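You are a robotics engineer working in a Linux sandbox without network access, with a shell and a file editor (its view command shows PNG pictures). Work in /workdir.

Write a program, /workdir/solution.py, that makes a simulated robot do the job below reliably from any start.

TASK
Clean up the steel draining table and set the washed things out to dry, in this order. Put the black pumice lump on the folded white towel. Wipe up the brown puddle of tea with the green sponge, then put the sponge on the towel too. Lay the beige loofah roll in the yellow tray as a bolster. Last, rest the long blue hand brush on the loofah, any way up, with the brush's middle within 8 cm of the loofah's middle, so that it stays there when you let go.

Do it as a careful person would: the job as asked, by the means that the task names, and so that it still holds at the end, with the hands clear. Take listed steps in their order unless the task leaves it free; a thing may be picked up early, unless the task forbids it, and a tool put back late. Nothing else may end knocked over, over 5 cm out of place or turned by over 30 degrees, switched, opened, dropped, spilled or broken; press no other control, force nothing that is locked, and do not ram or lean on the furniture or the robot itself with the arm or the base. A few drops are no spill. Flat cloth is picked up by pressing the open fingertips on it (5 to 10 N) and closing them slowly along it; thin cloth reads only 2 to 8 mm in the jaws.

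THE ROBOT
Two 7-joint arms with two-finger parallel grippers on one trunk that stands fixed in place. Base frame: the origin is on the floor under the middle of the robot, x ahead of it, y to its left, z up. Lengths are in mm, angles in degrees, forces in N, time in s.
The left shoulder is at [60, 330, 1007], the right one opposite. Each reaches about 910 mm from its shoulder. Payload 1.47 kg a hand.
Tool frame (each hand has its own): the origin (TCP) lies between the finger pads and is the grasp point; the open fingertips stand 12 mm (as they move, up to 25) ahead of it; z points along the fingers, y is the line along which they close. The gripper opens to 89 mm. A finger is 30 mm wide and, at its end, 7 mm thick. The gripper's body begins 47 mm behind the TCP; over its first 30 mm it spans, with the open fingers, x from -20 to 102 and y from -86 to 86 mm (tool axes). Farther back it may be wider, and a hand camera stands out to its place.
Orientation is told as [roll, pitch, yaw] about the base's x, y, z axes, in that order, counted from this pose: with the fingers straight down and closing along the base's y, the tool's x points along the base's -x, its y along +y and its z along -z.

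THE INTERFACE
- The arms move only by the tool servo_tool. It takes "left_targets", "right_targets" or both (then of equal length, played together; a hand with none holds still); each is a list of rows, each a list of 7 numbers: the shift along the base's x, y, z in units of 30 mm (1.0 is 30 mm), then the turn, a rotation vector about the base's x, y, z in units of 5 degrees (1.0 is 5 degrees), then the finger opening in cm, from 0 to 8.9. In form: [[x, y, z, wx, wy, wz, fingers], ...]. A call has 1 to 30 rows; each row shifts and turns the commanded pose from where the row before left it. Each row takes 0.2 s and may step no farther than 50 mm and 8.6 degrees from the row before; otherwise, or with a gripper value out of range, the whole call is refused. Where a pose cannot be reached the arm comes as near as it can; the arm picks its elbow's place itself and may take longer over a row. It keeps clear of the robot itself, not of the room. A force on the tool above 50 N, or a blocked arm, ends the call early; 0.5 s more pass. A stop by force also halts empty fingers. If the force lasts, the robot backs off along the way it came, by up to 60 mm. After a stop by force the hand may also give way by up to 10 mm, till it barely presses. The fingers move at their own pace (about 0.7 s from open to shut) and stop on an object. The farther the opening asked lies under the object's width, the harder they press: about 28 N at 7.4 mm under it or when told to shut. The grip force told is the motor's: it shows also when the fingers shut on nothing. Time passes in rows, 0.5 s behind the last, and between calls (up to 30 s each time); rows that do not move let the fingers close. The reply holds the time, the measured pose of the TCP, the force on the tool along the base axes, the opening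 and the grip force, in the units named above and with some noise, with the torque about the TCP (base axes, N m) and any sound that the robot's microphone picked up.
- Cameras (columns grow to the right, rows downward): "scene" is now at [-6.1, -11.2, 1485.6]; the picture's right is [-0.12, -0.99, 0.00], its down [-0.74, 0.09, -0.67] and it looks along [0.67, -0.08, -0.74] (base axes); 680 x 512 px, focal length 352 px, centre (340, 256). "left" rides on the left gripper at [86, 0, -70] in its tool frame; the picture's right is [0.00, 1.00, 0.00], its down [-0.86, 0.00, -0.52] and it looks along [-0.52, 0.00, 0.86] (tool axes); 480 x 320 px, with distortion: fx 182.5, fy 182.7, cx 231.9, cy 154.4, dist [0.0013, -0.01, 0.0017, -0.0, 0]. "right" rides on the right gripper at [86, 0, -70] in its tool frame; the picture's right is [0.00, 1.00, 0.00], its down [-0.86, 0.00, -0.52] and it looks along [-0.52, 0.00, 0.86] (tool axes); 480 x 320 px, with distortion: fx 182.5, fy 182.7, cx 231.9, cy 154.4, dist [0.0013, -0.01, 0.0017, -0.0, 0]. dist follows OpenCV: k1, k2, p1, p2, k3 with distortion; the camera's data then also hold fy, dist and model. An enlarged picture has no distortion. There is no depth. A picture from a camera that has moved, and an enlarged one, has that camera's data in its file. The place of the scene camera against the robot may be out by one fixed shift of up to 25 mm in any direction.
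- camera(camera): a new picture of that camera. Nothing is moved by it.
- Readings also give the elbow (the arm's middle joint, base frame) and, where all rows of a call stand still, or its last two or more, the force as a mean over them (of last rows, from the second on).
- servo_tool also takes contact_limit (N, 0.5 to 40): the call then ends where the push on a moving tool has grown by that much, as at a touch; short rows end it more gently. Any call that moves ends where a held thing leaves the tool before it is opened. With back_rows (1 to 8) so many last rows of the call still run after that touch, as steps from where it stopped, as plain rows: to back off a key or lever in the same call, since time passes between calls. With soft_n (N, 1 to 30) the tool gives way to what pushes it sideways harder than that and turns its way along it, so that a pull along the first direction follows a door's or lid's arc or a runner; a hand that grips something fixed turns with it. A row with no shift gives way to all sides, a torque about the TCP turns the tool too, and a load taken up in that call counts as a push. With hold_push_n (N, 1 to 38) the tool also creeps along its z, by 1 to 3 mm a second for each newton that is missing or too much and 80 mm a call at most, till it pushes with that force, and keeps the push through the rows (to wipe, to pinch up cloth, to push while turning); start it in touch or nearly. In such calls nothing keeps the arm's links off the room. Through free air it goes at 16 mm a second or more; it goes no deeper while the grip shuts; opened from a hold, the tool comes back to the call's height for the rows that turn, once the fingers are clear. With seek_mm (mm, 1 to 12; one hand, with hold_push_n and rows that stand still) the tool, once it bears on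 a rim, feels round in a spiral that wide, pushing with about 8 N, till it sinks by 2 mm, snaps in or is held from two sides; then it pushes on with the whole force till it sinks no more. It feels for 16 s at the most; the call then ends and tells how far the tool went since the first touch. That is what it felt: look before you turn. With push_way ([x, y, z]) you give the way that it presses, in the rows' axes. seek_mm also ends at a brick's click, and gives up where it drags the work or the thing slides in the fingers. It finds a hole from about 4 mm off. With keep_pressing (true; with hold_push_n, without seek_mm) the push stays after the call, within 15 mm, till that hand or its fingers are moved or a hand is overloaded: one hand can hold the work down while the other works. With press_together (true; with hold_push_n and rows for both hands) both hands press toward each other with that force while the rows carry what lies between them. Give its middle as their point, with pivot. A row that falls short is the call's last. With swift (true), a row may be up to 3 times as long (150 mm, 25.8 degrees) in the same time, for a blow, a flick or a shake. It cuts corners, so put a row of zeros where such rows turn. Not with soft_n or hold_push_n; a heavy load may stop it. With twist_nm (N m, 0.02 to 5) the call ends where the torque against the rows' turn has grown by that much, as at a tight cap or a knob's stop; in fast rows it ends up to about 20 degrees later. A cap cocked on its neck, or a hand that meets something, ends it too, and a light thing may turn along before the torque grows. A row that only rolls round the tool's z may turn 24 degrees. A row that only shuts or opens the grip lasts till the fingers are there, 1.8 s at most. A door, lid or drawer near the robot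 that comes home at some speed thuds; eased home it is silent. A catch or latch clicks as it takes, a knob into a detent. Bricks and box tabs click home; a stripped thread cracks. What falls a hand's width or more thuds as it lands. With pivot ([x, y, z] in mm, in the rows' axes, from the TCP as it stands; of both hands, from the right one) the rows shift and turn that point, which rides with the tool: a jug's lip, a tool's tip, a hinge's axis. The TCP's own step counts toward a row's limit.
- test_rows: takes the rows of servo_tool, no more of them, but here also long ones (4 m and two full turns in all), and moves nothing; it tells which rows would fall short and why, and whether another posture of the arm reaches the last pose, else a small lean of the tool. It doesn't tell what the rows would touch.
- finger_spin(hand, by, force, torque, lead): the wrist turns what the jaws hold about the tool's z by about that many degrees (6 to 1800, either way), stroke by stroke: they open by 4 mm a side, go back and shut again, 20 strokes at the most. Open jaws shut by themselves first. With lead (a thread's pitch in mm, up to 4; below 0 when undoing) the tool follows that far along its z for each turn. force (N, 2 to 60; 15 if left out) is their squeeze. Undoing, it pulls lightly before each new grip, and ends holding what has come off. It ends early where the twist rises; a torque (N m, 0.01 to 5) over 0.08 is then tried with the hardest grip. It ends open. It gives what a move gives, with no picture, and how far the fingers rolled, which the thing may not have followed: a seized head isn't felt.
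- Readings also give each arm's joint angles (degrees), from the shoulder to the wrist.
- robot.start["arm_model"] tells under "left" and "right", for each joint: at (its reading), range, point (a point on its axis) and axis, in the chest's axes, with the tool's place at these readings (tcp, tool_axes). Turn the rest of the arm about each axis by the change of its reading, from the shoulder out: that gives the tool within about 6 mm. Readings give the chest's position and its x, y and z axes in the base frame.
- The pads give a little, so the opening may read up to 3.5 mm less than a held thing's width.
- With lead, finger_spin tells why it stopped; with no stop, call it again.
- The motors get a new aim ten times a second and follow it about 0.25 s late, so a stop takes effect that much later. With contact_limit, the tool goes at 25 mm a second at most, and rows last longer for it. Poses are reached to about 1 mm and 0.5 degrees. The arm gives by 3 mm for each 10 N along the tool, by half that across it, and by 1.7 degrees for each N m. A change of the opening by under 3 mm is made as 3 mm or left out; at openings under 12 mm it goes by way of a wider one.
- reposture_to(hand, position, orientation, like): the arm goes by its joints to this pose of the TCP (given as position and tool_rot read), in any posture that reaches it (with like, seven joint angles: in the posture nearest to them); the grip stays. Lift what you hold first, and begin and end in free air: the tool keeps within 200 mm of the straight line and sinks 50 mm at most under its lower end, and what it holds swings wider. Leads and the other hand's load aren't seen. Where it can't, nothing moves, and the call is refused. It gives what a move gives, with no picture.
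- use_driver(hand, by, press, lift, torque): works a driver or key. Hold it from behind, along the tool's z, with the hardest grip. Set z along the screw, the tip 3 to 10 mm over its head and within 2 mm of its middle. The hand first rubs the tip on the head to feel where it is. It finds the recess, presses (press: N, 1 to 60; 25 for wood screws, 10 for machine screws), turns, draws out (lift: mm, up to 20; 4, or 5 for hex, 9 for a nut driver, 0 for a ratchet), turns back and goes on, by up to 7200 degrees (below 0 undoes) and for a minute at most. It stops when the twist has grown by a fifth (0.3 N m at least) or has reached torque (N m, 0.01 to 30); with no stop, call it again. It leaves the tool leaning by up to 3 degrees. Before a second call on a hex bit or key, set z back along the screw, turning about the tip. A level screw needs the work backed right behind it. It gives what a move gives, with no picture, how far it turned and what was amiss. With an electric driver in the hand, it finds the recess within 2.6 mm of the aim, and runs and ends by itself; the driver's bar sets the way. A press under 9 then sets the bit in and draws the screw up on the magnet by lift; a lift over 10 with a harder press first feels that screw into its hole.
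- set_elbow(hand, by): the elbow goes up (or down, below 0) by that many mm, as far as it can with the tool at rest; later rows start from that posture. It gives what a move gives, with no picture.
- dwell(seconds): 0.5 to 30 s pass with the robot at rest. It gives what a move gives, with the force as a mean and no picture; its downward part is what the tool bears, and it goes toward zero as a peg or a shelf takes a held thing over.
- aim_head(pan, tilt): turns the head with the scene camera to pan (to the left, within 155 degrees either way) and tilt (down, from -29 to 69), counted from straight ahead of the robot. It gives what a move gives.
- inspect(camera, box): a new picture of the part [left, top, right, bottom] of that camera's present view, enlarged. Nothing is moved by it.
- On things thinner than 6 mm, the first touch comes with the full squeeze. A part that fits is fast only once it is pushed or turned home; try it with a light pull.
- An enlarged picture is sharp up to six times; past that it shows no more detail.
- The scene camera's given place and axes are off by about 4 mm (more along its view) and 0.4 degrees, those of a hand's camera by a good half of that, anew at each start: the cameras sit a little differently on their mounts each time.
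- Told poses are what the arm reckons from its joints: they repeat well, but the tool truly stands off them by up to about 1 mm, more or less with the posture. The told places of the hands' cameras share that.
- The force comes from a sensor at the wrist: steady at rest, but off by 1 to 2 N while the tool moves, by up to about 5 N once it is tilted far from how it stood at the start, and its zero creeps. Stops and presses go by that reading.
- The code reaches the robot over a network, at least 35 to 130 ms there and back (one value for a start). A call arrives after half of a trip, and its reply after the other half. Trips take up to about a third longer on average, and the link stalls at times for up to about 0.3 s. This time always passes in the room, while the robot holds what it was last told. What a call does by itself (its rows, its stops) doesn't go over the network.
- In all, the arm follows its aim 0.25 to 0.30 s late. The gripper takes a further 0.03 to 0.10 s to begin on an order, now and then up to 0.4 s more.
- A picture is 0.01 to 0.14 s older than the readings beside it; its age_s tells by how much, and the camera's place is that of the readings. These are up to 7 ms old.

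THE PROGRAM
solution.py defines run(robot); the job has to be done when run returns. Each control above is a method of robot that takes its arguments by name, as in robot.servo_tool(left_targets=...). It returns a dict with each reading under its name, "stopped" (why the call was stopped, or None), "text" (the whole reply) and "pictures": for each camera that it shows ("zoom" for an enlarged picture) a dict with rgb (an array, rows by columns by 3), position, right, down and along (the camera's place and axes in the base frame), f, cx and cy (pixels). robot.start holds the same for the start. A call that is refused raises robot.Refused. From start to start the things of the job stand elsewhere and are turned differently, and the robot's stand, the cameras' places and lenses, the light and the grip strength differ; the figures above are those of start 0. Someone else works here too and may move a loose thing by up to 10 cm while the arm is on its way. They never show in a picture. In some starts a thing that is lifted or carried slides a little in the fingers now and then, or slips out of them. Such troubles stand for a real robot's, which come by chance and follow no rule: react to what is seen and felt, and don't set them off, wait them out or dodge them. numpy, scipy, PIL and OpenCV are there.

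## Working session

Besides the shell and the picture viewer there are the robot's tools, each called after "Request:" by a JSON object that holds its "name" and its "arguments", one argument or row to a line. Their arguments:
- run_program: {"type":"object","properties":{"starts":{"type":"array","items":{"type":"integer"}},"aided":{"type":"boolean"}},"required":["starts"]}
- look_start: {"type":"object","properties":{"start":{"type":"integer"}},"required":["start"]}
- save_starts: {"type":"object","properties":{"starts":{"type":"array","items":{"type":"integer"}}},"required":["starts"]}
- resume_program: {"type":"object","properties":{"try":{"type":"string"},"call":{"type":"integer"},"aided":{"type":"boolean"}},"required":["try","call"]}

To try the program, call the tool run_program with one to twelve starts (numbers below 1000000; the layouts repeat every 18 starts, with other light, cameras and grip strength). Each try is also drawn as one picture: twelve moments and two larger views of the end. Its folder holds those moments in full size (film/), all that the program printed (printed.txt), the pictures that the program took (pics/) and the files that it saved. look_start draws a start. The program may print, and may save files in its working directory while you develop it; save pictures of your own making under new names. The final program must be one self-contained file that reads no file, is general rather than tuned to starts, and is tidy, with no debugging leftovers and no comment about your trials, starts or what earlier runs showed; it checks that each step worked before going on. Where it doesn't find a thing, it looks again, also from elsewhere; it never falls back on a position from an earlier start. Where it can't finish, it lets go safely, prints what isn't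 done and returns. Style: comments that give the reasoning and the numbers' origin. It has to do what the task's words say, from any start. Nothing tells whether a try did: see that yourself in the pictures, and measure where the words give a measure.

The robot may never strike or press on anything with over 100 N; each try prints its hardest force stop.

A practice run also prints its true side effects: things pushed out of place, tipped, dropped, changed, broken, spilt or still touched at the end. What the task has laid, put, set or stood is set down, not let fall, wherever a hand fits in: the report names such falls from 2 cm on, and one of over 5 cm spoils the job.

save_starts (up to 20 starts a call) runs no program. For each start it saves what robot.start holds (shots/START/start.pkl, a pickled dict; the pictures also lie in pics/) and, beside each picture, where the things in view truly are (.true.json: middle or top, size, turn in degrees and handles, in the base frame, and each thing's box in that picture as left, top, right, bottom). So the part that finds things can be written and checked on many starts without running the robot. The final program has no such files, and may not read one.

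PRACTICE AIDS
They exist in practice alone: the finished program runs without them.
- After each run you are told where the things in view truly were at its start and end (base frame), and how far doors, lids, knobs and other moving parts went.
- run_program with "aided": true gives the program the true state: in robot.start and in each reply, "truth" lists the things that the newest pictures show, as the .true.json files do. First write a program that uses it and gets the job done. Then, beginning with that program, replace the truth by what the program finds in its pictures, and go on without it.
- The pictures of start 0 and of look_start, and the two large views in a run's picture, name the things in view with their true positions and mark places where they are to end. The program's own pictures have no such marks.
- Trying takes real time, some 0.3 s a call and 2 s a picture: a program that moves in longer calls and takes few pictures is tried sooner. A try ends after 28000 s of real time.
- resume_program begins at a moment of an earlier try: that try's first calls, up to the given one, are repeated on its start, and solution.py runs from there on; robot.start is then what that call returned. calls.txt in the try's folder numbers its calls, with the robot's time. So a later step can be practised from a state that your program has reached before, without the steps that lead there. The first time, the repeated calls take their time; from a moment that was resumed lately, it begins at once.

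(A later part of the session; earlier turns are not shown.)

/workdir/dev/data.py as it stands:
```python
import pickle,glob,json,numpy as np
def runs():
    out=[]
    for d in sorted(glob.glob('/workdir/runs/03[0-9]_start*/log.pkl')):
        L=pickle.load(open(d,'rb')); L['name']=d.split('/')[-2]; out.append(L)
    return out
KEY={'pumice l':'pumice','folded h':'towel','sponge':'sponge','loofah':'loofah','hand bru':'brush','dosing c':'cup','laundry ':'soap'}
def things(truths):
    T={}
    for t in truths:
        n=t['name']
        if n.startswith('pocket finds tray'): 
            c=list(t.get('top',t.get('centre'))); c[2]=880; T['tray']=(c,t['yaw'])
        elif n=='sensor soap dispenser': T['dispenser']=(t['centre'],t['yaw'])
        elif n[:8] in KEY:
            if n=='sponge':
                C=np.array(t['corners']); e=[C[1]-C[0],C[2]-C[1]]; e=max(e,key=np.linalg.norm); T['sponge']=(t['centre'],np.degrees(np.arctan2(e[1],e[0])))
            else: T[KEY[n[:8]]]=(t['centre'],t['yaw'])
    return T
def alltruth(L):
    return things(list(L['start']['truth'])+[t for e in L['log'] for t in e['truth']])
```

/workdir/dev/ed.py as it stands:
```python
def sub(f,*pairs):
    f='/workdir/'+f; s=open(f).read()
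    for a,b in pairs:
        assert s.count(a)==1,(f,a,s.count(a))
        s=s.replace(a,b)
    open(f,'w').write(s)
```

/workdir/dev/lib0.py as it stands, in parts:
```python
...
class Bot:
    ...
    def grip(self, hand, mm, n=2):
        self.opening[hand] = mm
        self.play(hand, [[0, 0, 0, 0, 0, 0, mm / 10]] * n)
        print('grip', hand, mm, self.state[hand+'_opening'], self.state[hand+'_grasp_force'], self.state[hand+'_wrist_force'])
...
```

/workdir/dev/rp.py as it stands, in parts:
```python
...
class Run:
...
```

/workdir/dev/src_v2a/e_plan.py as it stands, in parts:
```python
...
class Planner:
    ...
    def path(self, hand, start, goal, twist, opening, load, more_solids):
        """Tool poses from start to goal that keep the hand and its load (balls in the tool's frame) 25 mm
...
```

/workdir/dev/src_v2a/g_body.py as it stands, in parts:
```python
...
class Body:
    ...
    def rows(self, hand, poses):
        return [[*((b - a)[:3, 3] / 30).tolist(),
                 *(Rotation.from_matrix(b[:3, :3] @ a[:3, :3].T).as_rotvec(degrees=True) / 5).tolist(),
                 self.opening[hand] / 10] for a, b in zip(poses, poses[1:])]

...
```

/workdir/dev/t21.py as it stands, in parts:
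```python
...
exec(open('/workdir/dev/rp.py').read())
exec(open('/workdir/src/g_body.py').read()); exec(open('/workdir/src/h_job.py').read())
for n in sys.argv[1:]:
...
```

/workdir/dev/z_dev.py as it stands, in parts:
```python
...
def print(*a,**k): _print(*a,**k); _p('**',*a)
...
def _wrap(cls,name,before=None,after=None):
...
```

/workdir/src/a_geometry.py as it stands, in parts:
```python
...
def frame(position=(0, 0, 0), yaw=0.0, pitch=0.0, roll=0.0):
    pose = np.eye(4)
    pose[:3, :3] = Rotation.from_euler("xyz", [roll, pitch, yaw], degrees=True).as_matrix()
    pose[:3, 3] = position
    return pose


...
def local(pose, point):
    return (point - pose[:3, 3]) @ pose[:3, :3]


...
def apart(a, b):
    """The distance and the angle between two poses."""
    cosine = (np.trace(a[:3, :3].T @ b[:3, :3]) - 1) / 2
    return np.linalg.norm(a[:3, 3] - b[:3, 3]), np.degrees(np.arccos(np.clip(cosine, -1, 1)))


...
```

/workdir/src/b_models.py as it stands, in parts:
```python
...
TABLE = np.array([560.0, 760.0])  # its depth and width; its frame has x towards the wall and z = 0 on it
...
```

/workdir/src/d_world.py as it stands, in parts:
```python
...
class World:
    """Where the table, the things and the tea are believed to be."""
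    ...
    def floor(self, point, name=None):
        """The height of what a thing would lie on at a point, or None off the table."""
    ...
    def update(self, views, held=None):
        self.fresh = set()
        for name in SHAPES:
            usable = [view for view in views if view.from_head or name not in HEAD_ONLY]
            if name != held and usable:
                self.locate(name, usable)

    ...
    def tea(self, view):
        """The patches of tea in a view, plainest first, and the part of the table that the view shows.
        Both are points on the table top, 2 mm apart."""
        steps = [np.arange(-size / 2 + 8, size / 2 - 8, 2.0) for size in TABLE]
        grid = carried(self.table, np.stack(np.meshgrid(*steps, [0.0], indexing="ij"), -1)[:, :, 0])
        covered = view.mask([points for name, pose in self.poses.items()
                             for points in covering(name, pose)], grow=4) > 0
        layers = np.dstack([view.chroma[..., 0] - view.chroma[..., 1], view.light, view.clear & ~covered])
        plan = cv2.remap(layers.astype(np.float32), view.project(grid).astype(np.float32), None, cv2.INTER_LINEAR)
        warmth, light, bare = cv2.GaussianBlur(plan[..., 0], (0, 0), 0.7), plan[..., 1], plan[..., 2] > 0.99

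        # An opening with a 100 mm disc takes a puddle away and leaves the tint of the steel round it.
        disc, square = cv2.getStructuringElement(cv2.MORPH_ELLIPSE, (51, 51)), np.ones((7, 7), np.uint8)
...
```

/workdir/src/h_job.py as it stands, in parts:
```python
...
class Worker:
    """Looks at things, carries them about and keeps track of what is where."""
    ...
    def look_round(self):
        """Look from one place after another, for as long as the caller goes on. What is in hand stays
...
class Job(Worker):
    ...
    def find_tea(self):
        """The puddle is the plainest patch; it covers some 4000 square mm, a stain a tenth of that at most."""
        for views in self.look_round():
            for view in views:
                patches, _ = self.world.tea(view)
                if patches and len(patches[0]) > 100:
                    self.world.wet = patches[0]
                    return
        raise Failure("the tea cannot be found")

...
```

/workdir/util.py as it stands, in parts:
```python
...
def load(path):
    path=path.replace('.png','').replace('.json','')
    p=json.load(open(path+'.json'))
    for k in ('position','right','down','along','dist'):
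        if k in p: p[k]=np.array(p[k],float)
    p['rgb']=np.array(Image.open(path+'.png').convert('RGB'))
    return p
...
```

```bash
cd /workdir && cat src/f_goals.py src/g_body.py; cat dev/z_dev.py dev/rp.py dev/t23.py dev/wet.py dev/x.sh; ls runs | tail -30
```

```text
def on_towel(world, name):
    """Places on either half of the towel, so that the pumice and the sponge each get one."""
    towel, lying = world.poses["towel"], world.stance_of(name)
    return [Goal(frame((*carried(towel, [(x, y, 0)])[0, :2], LEVEL["towel"]), yaw) @ lying, "towel",
                 ((abs(x) - 48) / 12) ** 2 + (y / 16) ** 2)
            for x in (-62, -48, -34, 34, 48, 62) for y in (-20, 0, 20) for yaw in range(0, 360, 15)]


def on_loofah(loofah):
    """The brush on its flat back, along the roll, tilted 5 degrees as it comes to rest. Its centre of mass
    is then well within the roll's length, and its middle 66 mm from the roll's (28 along, 59.5 above).
    Its handle clears the tray, so the loofah alone bears it."""
    level = frame(loofah[:3, 3], bearing(loofah[:3, 0]))
    return [Goal(level @ frame(yaw=yaw) @ frame((-28, 0, 59.5), pitch=5, roll=180), "loofah", 0) for yaw in (0, 180)]


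def in_tray(world):
    """The loofah in the tray's middle, slanted a little if that makes it easier to lay the brush on it."""
    tray, goals = world.poses["tray"], []
    tools = np.array([grip.tool for grip in grips("brush")])
    own = np.array([grip.cost for grip in grips("brush")])
    for slant in (0, -8, 8, -16, 16):
        pose = frame((*tray[:2, 3], LEVEL["tray"]), bearing(tray[:3, 0]) + slant) @ SHAPES["loofah"].stances[0]
        brush = np.array([goal.pose for goal in on_loofah(pose)])
        later = min(12, *((strain(hand, brush, tools).min(1) + own).min() for hand in HANDS))
        goals += [Goal(pose @ frame(yaw=yaw, roll=roll), "tray", (slant / 10) ** 2 + later / 2 + abs(roll) / 30)
                  for yaw in (0, 180) for roll in (0, -15, 15, -30, 30)]
    least = min(goal.cost for goal in goals)
    return [goal._replace(cost=goal.cost - least) for goal in goals]


# ---------------------------------------------------------------------------------------------------
# The robot
# ---------------------------------------------------------------------------------------------------

class Mishap(Exception):
    """Something went wrong that a fresh look and a new plan may mend."""


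class Body:
    """The arms, fingers and cameras, in terms of poses."""

    def __init__(self, robot):
        self.robot, self.state = robot, robot.start
        self.opening = dict.fromkeys(HANDS, OPEN)      # as asked for
        self.head_shift = np.zeros(3)

    def tool(self, hand):
        roll, pitch, yaw = self.state[f"{hand}_tool_rot"]
        return frame(self.state[f"{hand}_position"], yaw, pitch, roll) @ FLIP

    def twist(self, hand):
        return self.state[f"{hand}_joint angles"][6] * (1 if hand == "left" else -1)

    def width(self, hand):
        return self.state[f"{hand}_opening"]

    def gripping(self, hand):
        """The jaws are never told to shut fully, so they press only on something. The sponge gives 7 N."""
        return self.state[f"{hand}_grasp_force"] > 2.5

    def rows(self, hand, poses):
        return [[*((b - a)[:3, 3] / 30).tolist(),
                 *(Rotation.from_matrix(b[:3, :3] @ a[:3, :3].T).as_rotvec(degrees=True) / 5).tolist(),
                 self.opening[hand] / 10] for a, b in zip(poses, poses[1:])]

    def follow(self, paths, **options):
        """Move one hand or both through lists of poses. Returns why that ended early, or None."""
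        length = max(map(len, paths.values()))
        rows = {hand: self.rows(hand, poses + poses[-1:] * (length - len(poses))) for hand, poses in paths.items()}
        for first in range(0, length - 1, 30):
            self.state = self.robot.servo_tool(**{f"{hand}_targets": rows[hand][first:first + 30] for hand in rows},
                                               **options)
            if self.state["stopped"]:
                return self.state["stopped"]
        return None

    def swing(self, paths):
        """Follow long paths with the elbows up. An arm lets its elbow drift sideways as the hand leans
        over, and the drying rack hangs only 240 mm beside the right shoulder, at the elbow's height."""
        leaning = max(np.linalg.norm(coordinates(poses[-1])[3:6] - coordinates(poses[0])[3:6])
                      for poses in paths.values())
        length = max(map(len, paths.values())) - 1
        stride = int(np.ceil(length / max(np.ceil(leaning / 30), 1)))
        for first in range(0, length, stride):
            stopped = self.follow({hand: poses[min(first, len(poses) - 1):first + stride + 1]
                                   for hand, poses in paths.items()})
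            if stopped:
                return stopped
            for hand in paths:
                across = np.cross(backed(self.tool(hand), 247)[:3, 3] - SHOULDER[hand], UP)
                if abs((self.state[f"{hand}_elbow"] - SHOULDER[hand]) @ across) > 75 * np.linalg.norm(across):
                    self.state = self.robot.set_elbow(hand=hand, by=120)
                    if self.state["stopped"]:
                        return self.state["stopped"]
        return None

    def line(self, hand, goal, step=32.0):
        return sweep(ends(hand, self.tool(hand), goal, self.twist(hand)), step, min(step / 2, 6.5))

    def slide(self, hand, goal, step=32.0, **options):
        return self.follow({hand: self.line(hand, goal, step)}, **options)

    def fingers(self, hand, opening, step=OPEN):
        """Open or shut a hand. If it opens in small steps, what it lets go settles between the pads."""
        self.opening[hand] = float(opening)
        widths = [*np.arange(self.width(hand) + step, opening, step).tolist(), *[self.opening[hand]] * 2]
        self.state = self.robot.servo_tool(**{f"{hand}_targets": [[0] * 6 + [width / 10] for width in widths]})

    def folded_over(self, hand):
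        return self.state[f"{hand}_joint angles"][5] < 0

    def unfold(self, hand, goal):
        """Go to a pose in the usual posture, with the elbow up and the wrist bent down, if there is a way."""
        orientation = Rotation.from_matrix((goal @ FLIP)[:3, :3]).as_euler("xyz", degrees=True)
        with suppress(self.robot.Refused):
            self.state = self.robot.reposture_to(hand=hand, position=goal[:3, 3].tolist(),
                                                 orientation=orientation.tolist(), like=[0, -25, 0, 115, 0, 90, 0])
        return self.state["stopped"]

    def view(self, camera, box=None):
        """A picture from a hand or from the head; the head's may be of a part only, enlarged."""
        if box is None:
            picture = self.robot.camera(camera=camera)["pictures"][camera]
        else:
            picture = self.robot.inspect(camera=camera, box=box)["pictures"]["zoom"]
        in_the_way = []
        for hand in HANDS:
            if hand == camera:
                in_the_way += skins(before_own_camera(self.width(hand)), self.tool(hand))
            else:
                in_the_way += skins(hand_boxes(self.width(hand)), self.tool(hand)) + arm_solids(
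                    self.robot.start["arm_model"][hand], self.state[f"{hand}_joint angles"],
                    frame(self.state["chest position"]))
        return View(picture, in_the_way, camera == "scene", self.head_shift * (camera == "scene"))


# ======================= development wrapper (not part of the final program) =======================
import re, pickle, time, traceback, functools
_KEY={'pumice l':'pumice','folded h':'towel','sponge':'sponge','loofah':'loofah','hand bru':'brush','dosing c':'cup','laundry ':'soap'}
def _things(truths):
    T={}
    for t in truths:
        n=t['name']
        if n.startswith('pocket finds tray'):
            c=list(t.get('top',t.get('centre'))); c[2]=880; T['tray']=(c,t['yaw'],0)
        elif n=='sensor soap dispenser': T['dispenser']=(t['centre'],t['yaw']+90,0)
        elif n=='sponge' and 'corners' in t:
            C=np.array(t['corners']); e=max([C[1]-C[0],C[2]-C[1]],key=np.linalg.norm); T['sponge']=(t['centre'],bearing(e),0)
        elif n[:8] in _KEY: T[_KEY[n[:8]]]=(t['centre'],t.get('yaw',0),t.get('tilt',0))
    return T
class _Rec:
    def __init__(self,robot):
        self._r=robot; self.start=robot.start; self.Refused=robot.Refused; self.log=[]; self.truth={}; self.t=0; self.pics=0; self.lines=[]; self.looks=[]; self.press=0
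    def __getattr__(self,n):
        def f(**kw):
            r=getattr(self._r,n)(**kw)
            k=dict(r); k['pictures']={c:{a:b for a,b in p.items() if a!='rgb'} for c,p in r.get('pictures',{}).items()}
            self.log.append((n,kw,k)); self.t=r.get('time_s',self.t)
            if r.get('pictures'): self.pics+=1; self.truth.update(_things(r.get('truth',[])))
            m=re.search(r'hardest press of base, trunk or arm so far: ([0-9.]+)',r.get('text',''))
            if m and float(m.group(1))>self.press+0.5: self.press=float(m.group(1)); _p('  PRESS',self.press)
            if r.get('stopped') and 'as much as was asked' not in r['stopped']: _p('  STOP',r['stopped'][:200])
            return r
        return f
_R=[None]
def _p(*a): _R[0].lines.append(' '.join(['[%3d %5.1f]'%(len(_R[0].log),_R[0].t),*map(str,a)]))
_print=print
def print(*a,**k): _print(*a,**k); _p('**',*a)
def _d(T): return '(%.0f,%.0f,%.0f)'%tuple(T[:3,3])
def _wrap(cls,name,before=None,after=None):
    f=getattr(cls,name)
    @functools.wraps(f)
    def g(self,*a,**k):
        if before: before(self,*a,**k)
        r=f(self,*a,**k)
        if after: after(self,r,*a,**k)
        return r
    setattr(cls,name,g)
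def _upd(w,r,views,held=None):
    out=[]; T=_R[0].truth; last=getattr(w,'_last',{})
    for n in SHAPES:
        if n not in w.poses: out.append(n[:3]+'--'); continue
        P=w.poses[n]; tag=n[:3]+('' if n in w.fresh else '#' if n==held else '?')
        if n in T:
            d=P[:3,3]-T[n][0]; dy=wrap(bearing(P[:3,0])-T[n][1],SHAPES[n].period) if n not in('cup','pumice') else 0
            big=np.abs(d).max()>5 or abs(dy)>4 or n==held
            out.append(tag+('(%.0f,%.0f,%.0f|%.0f)'%(*d,dy) if big else ''))
            if n in last and np.abs(np.subtract(last[n],T[n][0])).max()>4 and n!=held: out[-1]+='->%s'%(np.round(T[n][0]).astype(int).tolist())
        else:
            mv=n not in last or np.abs(last[n]-P[:3,3]).max()>6
            out.append(tag+(_d(P)+'%.0f'%bearing(P[:3,0]) if mv else ''))
    w._last={n:(np.array(T[n][0]) if n in T else w.poses[n][:3,3].copy()) for n in w.poses}
    _p('  see',len(views),' '.join(out))
_wrap(World,'update',after=_upd)
def _h(h,P):
    T=P@h.grip.tool; return '%s[x%.0f w%.0f lean%.0f st%.0f tw%.0f b%.0f]'%(h.hand[0].upper(),h.grip.tool[0,3],h.grip.width,np.degrees(np.arccos(-T[2,2])),*reach_of(h.hand,T))
_wrap(Planner,'route',after=lambda s,r,*a,**k:_p('route',s.name,'%.1f'%r.cost,*([] if r.hold is None else [_h(r.hold,s.world.poses[s.name])]+([r.goal.bearer,_h(r.hold,r.goal.pose),_d(r.goal.pose)] if r.goal else ['meet'+_d(r.meeting)+'%.0f'%bearing(r.meeting[:3,0]),_h(r.hold,r.meeting),_h(r.taker,r.meeting)]))))
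_wrap(Body,'fingers',after=lambda s,r,h,o,step=0:_p('  fingers',h,'%.0f -> %.1f, %.1f N'%(o,s.width(h),s.state[h+'_grasp_force']),_d(s.tool(h))))
_wrap(Worker,'touch_down',after=lambda s,r,tool:_p('  touch gap %.1f'%(s.body.tool(s.hold.hand)[2,3]-tool[2,3])))
_wrap(World,'tea',after=lambda s,r,v:_p('  tea',[(len(p),*local(s.table,p.mean(0))[:2].round().astype(int).tolist()) for p in r[0]]))
def _lookb(s,*hands):
    _R[0].looks.append(dict(pic=_R[0].pics,call=len(_R[0].log),state={k:v for k,v in s.body.state.items() if k not in('pictures','truth')},shift=s.body.head_shift.copy(),table=s.world.table,poses=dict(s.world.poses),held=s.held,hold=s.hold and (s.hold.hand,tuple(s.hold.grip))))
def _looka(s,r,*hands): _R[0].looks[-1].update(n=len(r),after=dict(s.world.poses),truth=dict(_R[0].truth))
_wrap(Worker,'look',_lookb,_looka)
def _ridge(s,goal):
    T=_R[0].truth.get('loofah'); P=s.ridge
    if goal.bearer=='loofah' and T and P is not None: _p('  ridge along %.1f lateral %.1f yaw %.1f'%(*local(frame(T[0],T[1]),P[:3,3])[:2],wrap(bearing(P[:3,0])-T[1],180)))
_wrap(Worker,'put',_ridge)
def _exa(s,r,name): _R[0].looks.append(dict(call=len(_R[0].log),exam=name,calls=[i for i,l in enumerate(_R[0].log,1) if l[0] in('camera','inspect')][-3:],held=None,shift=s.body.head_shift.copy(),table=s.world.table,poses=s._before,after=dict(s.world.poses),truth=dict(_R[0].truth)))
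def _exb(s,name): s._before=dict(s.world.poses); _p('  EXAMINE',name)
_wrap(Worker,'examine',_exb,_exa)
_wrap(Body,'unfold',after=lambda s,r,h,g:_p('  UNFOLD',h,s.state[h+'_joint angles']))
def _tb(s,views): s._g=s.hold.grip.tool
def _ta(s,r,views):
    d=apart(s._g,s.hold.grip.tool)
    if d[0]>0.1 or d[1]>0.1: _p('  slid %.1f mm %.1f deg'%d)
_wrap(Worker,'track_held',_tb,_ta)
_run=run
def run(robot):
    _R[0]=rec=_Rec(robot); t=time.process_time()
    try: _run(rec)
    except Exception: print(traceback.format_exc())
    finally:
        print('cpu %.0f s, sim %.0f s, %d calls'%(time.process_time()-t,rec.t,len(rec.log)))
        if 'replay' not in vars(robot):
            open('trace.txt','w').write('\n'.join(rec.lines)+'\n')
            st=dict(robot.start); st['pictures']={}
            pickle.dump(dict(start=st,log=rec.log,looks=rec.looks),open('rec.pkl','wb'))
# replay helpers: rebuild the views of a recorded look
exec(open('/workdir/dev/dv.py').read())
import pickle, os
from PIL import Image
class Run:
    def __init__(s,name):
        s.dir='/workdir/runs/'+name; s.R=pickle.load(open(s.dir+'/rec.pkl','rb')); s.exams=[l for l in s.R['looks'] if 'exam' in l]; s.looks=[l for l in s.R['looks'] if 'exam' not in l]; s.log=s.R['log']
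        files=sorted(f for f in os.listdir(s.dir+'/pics') if f.endswith('.png') and not f.startswith('000_'))
        files.sort(key=lambda f:int(f.split('_')[0]))
        s.pics={}; k=0; st=s.R['start']
        for i,(n,kw,r) in enumerate(s.log,1):
            if 'left_position' in r: st=r
            if n in('camera','inspect'):
                (c,p),=r['pictures'].items(); s.pics[i]=(files[k],kw['camera'],p,st,r.get('truth')); k+=1
    def view(s,call,shift=(0,0,0),table=None):
        f,cam,p,st,_=s.pics[call]; p=dict(p); p['rgb']=np.array(Image.open(s.dir+'/pics/'+f).convert('RGB'))
        v=mkview(cam,p,st,shift); v.cam=cam; v.st=st
        if table is not None: v.set_table(table)
        return v
    def look(s,call):
        L=next(l for l in s.looks if 'exam' not in l and l['call']<call<=l['call']+l.get('n',1))
        return L,[s.view(c,L['shift'],L['table']) for c in range(L['call']+1,L['call']+1+L['n'])]
exec(open('/workdir/dev/rp.py').read())
import pickle
def cases():
    out=[]
    for d in sorted(glob.glob('/workdir/runs/04[0-2]_*'))+sorted(glob.glob('/workdir/runs/039*')):
        r=Run(os.path.basename(d)); calls=[int(l[1:4]) for l in open(r.dir+'/trace.txt') if ' tea ' in l and '**' not in l]
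        for k,c in enumerate(calls[:4]):
            L=[l for l in r.looks if l['call']<=c][-1]; out.append((os.path.basename(d),c,k==0,r.view(c,L['shift'],L['table']),L))
    r0=Run('042_start57'); L=[l for l in r0.looks if l['call']<=54][-1]; r=Run('043_start57')
    for k,c in enumerate(r.pics): 
        f,cam,p,st,_=r.pics[c]; p=dict(p); p['rgb']=np.array(Image.open(r.dir+'/pics/'+f).convert('RGB'))
        v=mkview(cam,p,st,L['shift']); v.set_table(L['table']); out.append(('exp',k,k<8,v,L))
    return out
if __name__=='__main__':
  for n,c,true,v,L in cases():
    w=World(L['table']); w.poses=L['after']; res=[]
    steps = [np.arange(-size / 2 + 8, size / 2 - 8, 2.0) for size in TABLE]
    grid = carried(w.table, np.stack(np.meshgrid(*steps, [0.0], indexing="ij"), -1)[:, :, 0])
    light=cv2.remap(v.light,v.project(grid).astype(np.float32),None,cv2.INTER_LINEAR)
    P,bare=w.tea(v)
    for p in P[:4]:
        ij=np.round((local(w.table,p)[:,:2]+TABLE/2-8)/2).astype(int); m=np.zeros(light.shape,np.uint8); m[tuple(ij.T)]=1
        k=np.ones((7,7),np.uint8); ring=(cv2.dilate(m,k)>0)&(m==0); inner=(m>0)&(cv2.erode(m,k)==0)
        res.append('%d:%.2f'%(len(p),np.median(light[ring])-np.median(light[inner])))
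    print(n,c,'TRUE' if true else 'dry ',*res)
# the enlarged pictures taken after each wipe, beside the survey's picture of the same place
exec(open('/workdir/dev/rp.py').read())
ims=[]
for n in sys.argv[1:]:
    r=Run(n); calls=[int(l[1:4]) for l in open(r.dir+'/trace.txt') if ' tea ' in l and '**' not in l]
    for c in calls[:2]+calls[-1:]:
        L=[l for l in r.looks if l['call']<=c][-1]; v=r.view(c,L['shift'],L['table']); w=World(L['table']); w.poses=L['after']
        im=v.rgb.copy()
        for p in w.tea(v)[0]:
            cv2.polylines(im,[cv2.convexHull(v.project(p).astype(np.int32))],True,(255,0,0),1)
        ims.append(im)
sheet(ims,3,420)
#!/bin/sh
# build an experiment: dev build + a file that redefines _run
cd /workdir; cat src/*.py dev/z_dev.py dev/$1.py > solution.py; python3 -m py_compile solution.py; rm -rf __pycache__
042_start65
042_start66
042_start69
042_start70
042_start71
043_start57
044_start72
044_start73
044_start74
044_start75
044_start77
044_start81
044_start82
044_start83
044_start85
044_start86
044_start87
044_start88
045_start1001
045_start10010
045_start11011
045_start12012
045_start2002
045_start3003
045_start4004
045_start5005
045_start6006
045_start7007
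045_start8008
045_start9009
```

```bash
cd /workdir && for d in runs/042_* runs/044_* runs/045_*; do echo -n "$(basename $d): "; grep ' tea ' $d/trace.txt | grep -v '\*\*' | head -3 | cut -c12- | tr '\n' '|' | cut -c1-260; echo; done; cat dev/dv.py
```

```text
042_start55:    tea [(1052, -199, 48), (53, 138, 152), (50, 118, -48), (15, 129, -9)]|   tea [(233, -99, 37)]|

042_start57:    tea [(944, -199, 44), (11, 133, 98)]|   tea [(42, -158, 74), (23, -151, -42), (205, -123, 144)]|   tea [(8, -134, -39), (18, -156, 75)]|

042_start58:    tea [(1049, -198, 49), (8, 178, 92)]|   tea [(20, -125, 90), (6, -75, 162)]|

042_start60:    tea [(989, -196, 47)]|   tea []|

042_start61:    tea [(939, -194, 47), (176, -271, 282)]|   tea [(67, -81, -15), (14, -272, 119)]|

042_start62:    tea [(952, -193, 48), (11, 161, 31), (192, -272, 203), (226, -271, -252)]|   tea [(75, -272, 84), (15, -130, 101)]|

042_start63:    tea [(1061, -197, 44), (7, 187, 91)]|   tea [(35, -103, 0), (7, -104, 40)]|

042_start65:    tea [(1016, -196, 49)]|   tea [(121, -127, 12), (109, -153, 118)]|   tea [(66, -128, 9), (199, -154, 117)]|

042_start66:    tea [(1043, -196, 49), (34, 189, 100), (12, -271, -346), (6, -272, -367)]|   tea [(22, -96, 114), (10, -103, 122), (47, -116, 11)]|

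042_start69:    tea [(1043, -196, 44), (48, -271, -329)]|   tea [(449, -109, 62)]|   tea [(111, -111, 141), (36, -85, 182), (58, -107, 29)]|

042_start70:    tea [(917, -200, 49)]|   tea [(37, -151, 94), (14, -151, -20), (7, -142, -19)]|   tea [(18, -136, -10), (49, -151, 94), (463, -79, 193)]|

042_start71:    tea [(1045, -205, 47)]|   tea [(479, -106, 102)]|

044_start72:    tea [(1118, -198, 46)]|   tea []|

044_start73:    tea [(1122, -197, 47)]|   tea []|

044_start74:    tea [(1115, -200, 51)]|   tea []|

044_start75:    tea [(1021, -196, 47)]|   tea []|

044_start77:    tea [(1168, -194, 45), (100, -271, -219), (31, -271, -322), (6, -272, -149), (14, -271, -365)]|   tea []|

044_start81:    tea [(1119, -201, 44)]|   tea []|

044_start82:    tea [(982, -202, 37)]|   tea []|

044_start83:    tea [(1028, -201, 49)]|   tea []|

044_start85:    tea [(1085, -200, 51)]|   tea []|

044_start86:    tea [(1060, -198, 42)]|   tea []|

044_start87:    tea [(1176, -198, 45)]|   tea []|

044_start88:    tea [(1027, -197, 45)]|   tea []|

045_start1001:    tea [(1010, -193, 48)]|   tea []|

045_start10010:    tea [(1109, -193, 49), (451, -270, -225)]|   tea []|

045_start11011:    tea [(1085, -198, 47)]|   tea []|

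045_start12012:    tea [(1061, -194, 48)]|   tea []|

045_start2002:    tea [(1039, -197, 46)]|   tea []|

045_start3003:    tea [(1163, -195, 50)]|   tea []|

045_start4004:    tea [(1041, -198, 49)]|   tea []|

045_start5005:    tea [(1046, -204, 50)]|   tea []|

045_start6006:    tea [(1029, -195, 47), (346, -270, -242), (22, -272, -79)]|   tea []|

045_start7007:    tea [(1202, -203, 50)]|   tea []|

045_start8008:    tea [(838, -269, -149), (962, -191, 47)]|   tea [(261, -270, -160)]|   tea [(259, -270, -159)]|

045_start9009:    tea [(1073, -200, 49)]|   tea []|

import sys; sys.path.insert(0,'/workdir'); sys.path.insert(0,'/workdir/dev')
import glob
exec(''.join(open(f).read() for f in sorted(glob.glob('/workdir/src/[a-f]_*.py'))))
import data
def hpose(st,h):
    r,p,y=st[h+'_tool_rot']; return frame(st[h+'_position'],y,p,r)@FLIP
def robot_solids(st,own=None):
    out=[]
    for h in HANDS:
        T=hpose(st,h); boxes=hand_boxes(st[h+'_opening'])
        out+=skins(before_own_camera(st[h+'_opening']) if h==own else boxes,T)
        if h==own: continue
        out+=arm_solids(MODEL[0][h],st[h+'_joint angles'],frame(st['chest position']))
    return out
def mkview(name,pic,st,shift=(0,0,0)):
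    return View(pic,robot_solids(st,name if name in HANDS else None),name not in HANDS,shift if name not in HANDS else (0,0,0))
def true_table(T):
    c=T['sponge'][0]; yaw=-45 if c[1]<-250 else 0
    return frame((c[0],c[1],860),yaw)@frame((190,90,0))
def draw(v,solids,col,im=None):
    im=v.rgb.copy() if im is None else im
    for o in v.outlines(solids): cv2.polylines(im,[np.round(o*16).astype(np.int32)],True,col,1,cv2.LINE_AA,4)
    return im
def sheet(ims,cols,w,out='v/a.png'):
    ims=[cv2.resize(i,(w,int(w*i.shape[0]/i.shape[1])),interpolation=cv2.INTER_CUBIC) for i in ims]; H=max(i.shape[0] for i in ims)
    M=np.zeros((H*((len(ims)+cols-1)//cols),w*cols,3),np.uint8)
    for k,i in enumerate(ims): M[k//cols*H:k//cols*H+i.shape[0],k%cols*w:k%cols*w+w]=i
    cv2.imwrite('/workdir/'+out,M[...,::-1])

MODEL=[data.runs()[0]['start']['arm_model']]

def true_shift(v,T):
    pairs=[]
    for n in ('sponge','cup','tray','loofah'):
        if n in T:
            r=Fitter(n,[v],{}).refine(frame(T[n][0],T[n][1]),step=16); pairs.append((r.pose[:3,3],np.array(T[n][0])))
    return camera_shift(v.position,pairs)
def crop(v,c,mm,sol=None,px=240):
    uv=v.project(c); r=mm/v.scale(np.array(c)); k=px/2/r
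    M=np.array([[k,0,px/2-k*uv[0]],[0,k,px/2-k*uv[1]]]); im=cv2.warpAffine(v.rgb,M,(px,px),flags=cv2.INTER_CUBIC)
    if sol is not None:
        for o in v.outlines(sol): cv2.polylines(im,[np.round(((o-uv)*k+px/2)*16).astype(np.int32)],True,(255,0,0),1,cv2.LINE_AA,4)
    return im
np.set_printoptions(suppress=True,linewidth=200)
```

```bash
cd /workdir && cp -r src dev/src_v2b && python3 - <<'E'
import sys; sys.path.insert(0,'/workdir/dev')
from ed import sub
sub('src/d_world.py',
('''        Both are points on the table top, 2 mm apart."""
        steps = [np.arange(-size / 2 + 8, size / 2 - 8, 2.0) for size in TABLE]
''','''        Both are points on the table top, 2 mm apart. The outer 24 mm are left out: the edge is rounded and
        known to 10 mm only, and the table's front mirrors the brown floor."""
        steps = [np.arange(-size / 2 + 24, size / 2 - 24, 2.0) for size in TABLE]
'''))
sub('src/h_job.py',
('''        """The puddle is the plainest patch; it covers some 4000 square mm, a stain a tenth of that at most."""
        for views in self.look_round():
            for view in views:
                patches, _ = self.world.tea(view)
                if patches and len(patches[0]) > 100:
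                    self.world.wet = patches[0]
                    return
''','''        """The puddle is the plainest patch that is broad: it is some 65 mm across at its narrowest, and
        streaks and mirror images are under 30."""
        for views in self.look_round():
            for patch in (patch for view in views for patch in self.world.tea(view)[0]):
                if min(cv2.minAreaRect(patch[:, :2].astype(np.float32))[1]) > 30:
                    self.world.wet = patch
                    return
'''))
E
cat > dev/t33.py <<'E'
exec(open('/workdir/dev/rp.py').read())
for d in sorted(glob.glob('/workdir/runs/04[2-9]_*')):
    if '043' in d: continue
    r=Run(os.path.basename(d)); calls=[int(l[1:4]) for l in open(r.dir+'/trace.txt') if ' tea ' in l and '**' not in l]
    out=[]
    for c in calls[:2]:
        L=[l for l in r.looks if l['call']<=c][-1]; v=r.view(c,L['shift'],L['table']); w=World(L['table']); w.poses=L['after']
        out.append([(len(p),*local(w.table,p.mean(0))[:2].round().astype(int).tolist(),round(min(cv2.minAreaRect(p[:,:2].astype(np.float32))[1])),int(local(w.table,p)[:,0].min())) for p in w.tea(v)[0]])
    print(os.path.basename(d),*out)
E
python3 dev/t33.py
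```

```text
042_start55 [(978, -199, 49, 64, -243), (10, 129, -7, 2, 127)] []
042_start57 [(1019, -199, 44, 66, -244)] []
042_start58 [(1049, -198, 49, 66, -243)] []
042_start60 [(1055, -196, 47, 67, -240)] []
042_start61 [(939, -194, 47, 63, -238)] []
042_start62 [(1022, -193, 48, 66, -236)] []
042_start63 [(1109, -197, 44, 66, -244)] []
042_start65 [(1016, -196, 49, 65, -240)] []
042_start66 [(1115, -196, 49, 68, -243)] []
042_start69 [(1043, -196, 44, 66, -242)] []
042_start70 [(991, -199, 49, 64, -242)] []
042_start71 [(1115, -205, 47, 68, -252)] []
044_start72 [(1118, -198, 46, 68, -246)] []
044_start73 [(1122, -197, 47, 68, -243)] []
044_start74 [(1115, -200, 51, 68, -248)] []
044_start75 [(1021, -196, 47, 72, -241)] []
044_start77 [(1168, -194, 45, 68, -241)] []
044_start81 [(1119, -201, 44, 68, -248)] []
044_start82 [(982, -202, 37, 64, -246)] []
044_start83 [(1028, -201, 49, 66, -246)] []
044_start85 [(1085, -200, 51, 68, -245)] []
044_start86 [(1060, -198, 42, 66, -243)] []
044_start87 [(1176, -198, 45, 68, -246)] []
044_start88 [(1027, -197, 45, 65, -242)] []
045_start1001 [(1010, -193, 48, 66, -238)] []
045_start10010 [(1107, -193, 49, 68, -240)] []
045_start11011 [(1085, -198, 47, 66, -246)] []
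045_start12012 [(1061, -194, 48, 67, -238)] []
045_start2002 [(1039, -197, 46, 66, -244)] []
045_start3003 [(1163, -195, 50, 70, -243)] []
045_start4004 [(1041, -198, 49, 66, -241)] []
045_start5005 [(1046, -204, 50, 66, -250)] []
045_start6006 [(1029, -195, 47, 64, -242)] []
045_start7007 [(1203, -203, 50, 70, -252)] []
045_start8008 [(962, -191, 47, 63, -233)] []
045_start9009 [(1073, -200, 49, 66, -248)] []
```

```bash
cd /workdir && sed -i 's/known to 10 mm only, and the table.s front mirrors the brown floor\./known to 10 mm only, and the face below it can look as brown as tea./' src/d_world.py && grep -n "known to 10" src/d_world.py; for d in runs/045_*; do echo "== $(basename $d) $(grep -c route $d/trace.txt) routes; $(grep -c slid $d/trace.txt) slid"; grep '\*\*\|slid\|EXAM\|UNFOLD\|STOP\|PRESS' $d/trace.txt | cut -c1-150 | head -8; done; cat runs/045_start1001/trace.txt | cut -c1-200 | head -70
```

```text
130:        known to 10 mm only, and the face below it can look as brown as tea."""
== 045_start1001 9 routes; 0 slid
[123 256.3] ** All done.
[123 256.3] ** cpu 38 s, sim 256 s, 123 calls
== 045_start10010 9 routes; 0 slid
[121 256.8] ** All done.
[121 256.8] ** cpu 42 s, sim 257 s, 121 calls
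== 045_start11011 12 routes; 0 slid
[146 304.0] ** All done.
[146 304.0] ** cpu 52 s, sim 304 s, 146 calls
== 045_start12012 9 routes; 0 slid
[124 266.8] ** All done.
[124 266.8] ** cpu 42 s, sim 267 s, 124 calls
== 045_start2002 9 routes; 0 slid
[124 262.8] ** All done.
[124 262.8] ** cpu 42 s, sim 263 s, 124 calls
== 045_start3003 9 routes; 0 slid
[126 263.0] ** All done.
[126 263.0] ** cpu 42 s, sim 263 s, 126 calls
== 045_start4004 9 routes; 0 slid
[120 250.4] ** All done.
[120 250.4] ** cpu 42 s, sim 250 s, 120 calls
== 045_start5005 10 routes; 1 slid
[116 244.7]   slid 0.0 mm 4.0 deg
[128 271.3] ** All done.
[128 271.3] ** cpu 42 s, sim 271 s, 128 calls
== 045_start6006 9 routes; 0 slid
[123 260.1] ** All done.
[123 260.1] ** cpu 40 s, sim 260 s, 123 calls
== 045_start7007 11 routes; 0 slid
[148 296.8] ** All done.
[148 296.8] ** cpu 43 s, sim 297 s, 148 calls
== 045_start8008 9 routes; 0 slid
[210 446.1] ** Giving up after too many tries.
[210 446.1] ** Not done: wipe up the tea.
[210 446.1] ** cpu 57 s, sim 446 s, 210 calls
== 045_start9009 9 routes; 0 slid
[132 275.8] ** All done.
[132 275.8] ** cpu 40 s, sim 276 s, 132 calls
[  4   8.0]   see 1 spo(501,-134,876)68 cup(554,239,888)-16 bru(822,-132,899)180 tra(660,42,880)13 soa(889,-22,878)88 dis(851,219,938)2 tow(641,-322,887)-15 loo(650,261,890)89 pum(484,106,874)56
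[  7  14.0]   see 3 spo(502,-121,876)70 cup(555,250,888)0 bru(821,-121,899)180 tra(668,52,880)13 soa(891,-11,878)88 dis(851,229,938)1 tow(642,-309,887)165 loo(648,267,890)86 pum(484,114,874)49
[  9  20.8]   see 1 spo cup bru tra soa dis tow loo pum
[  9  20.8]   tea [(1010, -193, 48)]
[  9  20.8] route pumice 0.1 R[x-3 w39 lean0 st553 tw6 b102] towel R[x-3 w39 lean0 st492 tw-4 b109] (596,-297,928)
[ 12  27.2]   see 2 spo cup bru? tra soa? dis? tow? loo pum(480,116,874)64
[ 13  29.5]   fingers right 73 -> 72.9, 0.1 N (483,114,986)
[ 16  35.6]   fingers right 25 -> 38.9, 25.3 N (478,113,886)
[ 17  37.8] route pumice 0.0 R[x-3 w39 lean0 st548 tw17 b102] towel R[x-3 w39 lean0 st492 tw-4 b109] (596,-297,928)
[ 20  42.0]   see 2 spo cup bru tra soa dis tow loo pum#(596,-298,988)0
[ 23  49.6]   touch gap 0.9
[ 24  52.4]   fingers right 76 -> 76.4, 0.0 N (594,-296,941)
[ 27  55.2]   see 2 spo cup bru tra soa dis tow loo pum(597,-298,928)-7
[ 27  55.2] route sponge 0.2 R[x-2 w66 lean12 st390 tw45 b97] towel R[x-2 w66 lean12 st527 tw-1 b95] (689,-321,930)
[ 30  60.9]   see 2 spo cup bru tra soa dis tow? loo pum
[ 31  63.6]   fingers right 89 -> 88.8, 0.0 N (491,-143,988)
[ 34  69.8]   fingers right 42 -> 45.1, 9.1 N (501,-120,893)
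[ 37  72.0]   see 2 spo#(500,-119,927)70 cup bru tra soa dis tow? loo pum?
[ 40  81.9]   touch gap 5.7
[ 45  93.9]   touch gap 6.4
[ 49 103.2]   see 1 spo#(499,-236,1002)0 cup bru tra soa dis tow? loo pum?
[ 50 103.2]   tea []
[ 50 103.2] route sponge 0.0 R[x-2 w66 lean12 st400 tw-12 b111] towel R[x-2 w66 lean12 st527 tw-1 b95] (689,-321,930)
[ 53 106.7]   see 2 spo#(690,-322,990)0 cup bru tra soa dis tow loo pum
[ 56 113.9]   touch gap 7.3
[ 57 117.2]   fingers right 86 -> 85.3, 0.1 N (687,-321,951)
[ 60 119.8]   see 2 spo(688,-322,930)-1 cup bru tra soa dis tow loo pum
[ 60 119.8] route loofah 1.2 L[x4 w61 lean22 st533 tw-90 b103] tray L[x4 w61 lean22 st532 tw42 b86] (668,52,894)
[ 64 132.6]   see 2 spo cup bru tra soa dis tow loo pum
[ 65 135.9]   fingers left 79 -> 78.8, 0.0 N (653,314,992)
[ 68 142.5]   fingers left 52 -> 61.3, 25.3 N (646,274,900)
[ 69 144.7] route loofah 0.1 L[x4 w61 lean22 st533 tw-93 b104] tray L[x4 w61 lean22 st532 tw42 b86] (668,52,894)
[ 73 151.5]   see 2 spo cup bru tra soa? dis? tow loo#(669,52,956)-167 pum
[ 76 159.4]   touch gap 0.5
[ 77 161.8]   fingers left 81 -> 80.7, 0.0 N (665,51,904)
[ 80 164.4]   see 2 spo cup bru tra soa? dis? tow loo(669,49,894)-167 pum
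[ 80 164.4] route brush 6.3 R[x73 w36 lean22 st571 tw-19 b82] meet(679,91,1105)-180 R[x73 w36 lean90 st442 tw-15 b49] L[x30 w36 lean90 st435 tw12 b67]
[ 85 179.1]   see 2 spo cup bru tra soa dis tow loo pum
[ 86 182.6]   fingers right 70 -> 69.9, 0.1 N (710,-120,1012)
[ 89 188.7]   fingers right 26 -> 35.9, 25.3 N (747,-120,920)
[ 90 190.9] route brush 4.9 R[x73 w36 lean22 st571 tw-19 b82] meet(679,91,1105)-180 R[x73 w36 lean90 st442 tw-15 b49] L[x30 w36 lean90 st435 tw12 b67]
[100 206.8]   see 1 spo? cup bru#(680,90,1104)-180 tra soa? dis tow loo pum
[103 213.7]   fingers left 26 -> 35.9, 25.6 N (650,96,1104)
[104 215.0]   fingers right 69 -> 69.1, 0.0 N (607,70,1104)
[108 224.7] route brush 0.1 L[x30 w36 lean90 st436 tw12 b68] loofah L[x30 w36 lean27 st530 tw42 b86] (696,58,954)
[113 231.8]   see 2 spo cup bru#(695,58,1013)-167 tra soa dis? tow loo pum
[116 240.3]   touch gap -0.2
[117 245.3]   fingers left 76 -> 75.6, 0.1 N (665,51,956)
[120 247.9]   see 2 spo cup bru(691,56,954)-168 tra soa? dis? tow loo? pum
[123 256.3]   see 1 spo cup bru tra soa dis tow loo? pum
[123 256.3] ** All done.
[123 256.3] ** cpu 38 s, sim 256 s, 123 calls
```

```bash
cd /workdir && ls runs | wc -l; ls runs/044_start72; python3 - <<'E'
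import glob,pickle,re,os,numpy as np
for d in sorted(glob.glob('runs/*/rec.pkl')):
    try: R=pickle.load(open(d,'rb'))
    except Exception as e: continue
    if not isinstance(R,dict) or 'log' not in R: continue
    last={}; ev=[]; touched=False
    seq=[(None,None,R['start'])]+R['log']
    for i,(n,kw,r) in enumerate(seq):
        for t in r.get('truth',[]) or []:
            c=t.get('centre',t.get('top'))
            if c is None: continue
            k=t['name'][:12]
            if k in last and np.linalg.norm(np.subtract(c,last[k])[:2])>12 and abs(c[2]-last[k][2])<3 and k not in [e[1] for e in ev]:
                ev.append((i,k,np.round(np.subtract(c,last[k])).astype(int).tolist()))
            if k in last and abs(c[2]-last[k][2])>10 and k not in [e[1] for e in ev]: ev.append((-1,k,0))
            last[k]=c
    ev=[e for e in ev if e[0]>=0]
    if ev: print(d,ev)
E
```

```text
100
calls.txt
film
film.png
pics
printed.txt
rec.pkl
solution.py
trace.txt
runs/035_start13/rec.pkl [(18, 'pumice lump', [7, 13, 0])]
runs/035_start5/rec.pkl [(19, 'pumice lump', [-6, 12, -2]), (79, 'dosing cup', [12, 16, 0])]
```

```bash
cd /workdir && cat > dev/e40.py <<'E'

# ---- fault injection, to exercise the recovery code (development only) ----
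import random
_run0=_run; _J=[None]
_wrap(Job,'__init__',after=lambda s,r,robot:_J.__setitem__(0,s))
_rng=random.Random(1); _wrong={}
class _Slip:
    def __init__(s,robot):
        s._r=robot; s.start=robot.start; s.Refused=robot.Refused
        _rng.seed(int(robot.start['pictures']['scene']['rgb'].astype(int).sum()))
        names=['pumice','sponge','loofah','brush']
        s.plan={n:_rng.choice([1,1,2,2,3] if n!='brush' else [1,2,2,3,4,5]) for n in _rng.sample(names,2)}
        _wrong.update({n:1 for n in _rng.sample(names+['towel','tray'],2)})
        print('inject',s.plan,list(_wrong))
    def __getattr__(s,n):
        f=getattr(s._r,n)
        if n!='servo_tool': return f
        def g(**kw):
            j=_J[0]
            if j and j.held in s.plan and set(kw)=={j.hold.hand+'_targets'}:
                key=j.hold.hand+'_targets'; rows=kw[key]
                if np.abs(np.array(rows)[:,:6]).sum()>0.5:
                    s.plan[j.held]-=1
                    if s.plan[j.held]==0:
                        del s.plan[j.held]; k=_rng.randint(1,len(rows)); o=rows[-1][6]
                        f(**{key:rows[:k]+[[0]*6+[min(j.hold.grip.width/10+2.4,8.9)]]*2})
                        r=dict(f(**{key:[[0]*6+[o]]*2})); r['stopped']='the held thing left the tool'
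                        print('INJECTED slip of',j.held,'at',np.round(r[j.hold.hand+'_position']))
                        return r
            return f(**kw)
        return g
def _mislead(s,name,goals,via=None): pass
_find0=Worker.find
def _find(s,*names):
    _find0(s,*names)
    for n in names:
        if n in _wrong and len(names)==2 and (n in('towel','tray'))==bool(s.held) and n!=s.held:
            del _wrong[n]; a=_rng.uniform(0,6.283); d=_rng.uniform(40,100); P=s.world.poses[n]
            Q=frame(P[:3,3]+d*np.array([np.cos(a),np.sin(a),0]),_rng.uniform(-25,25))@frame(-P[:3,3])@P
            s.world.poses[n]=Q; print('INJECTED wrong belief of',n,'by %.0f'%d)
Worker.find=_find
def _run(rec): _run0(_Slip(rec))
E
dev/x.sh e40
```

```text
(no output)
```

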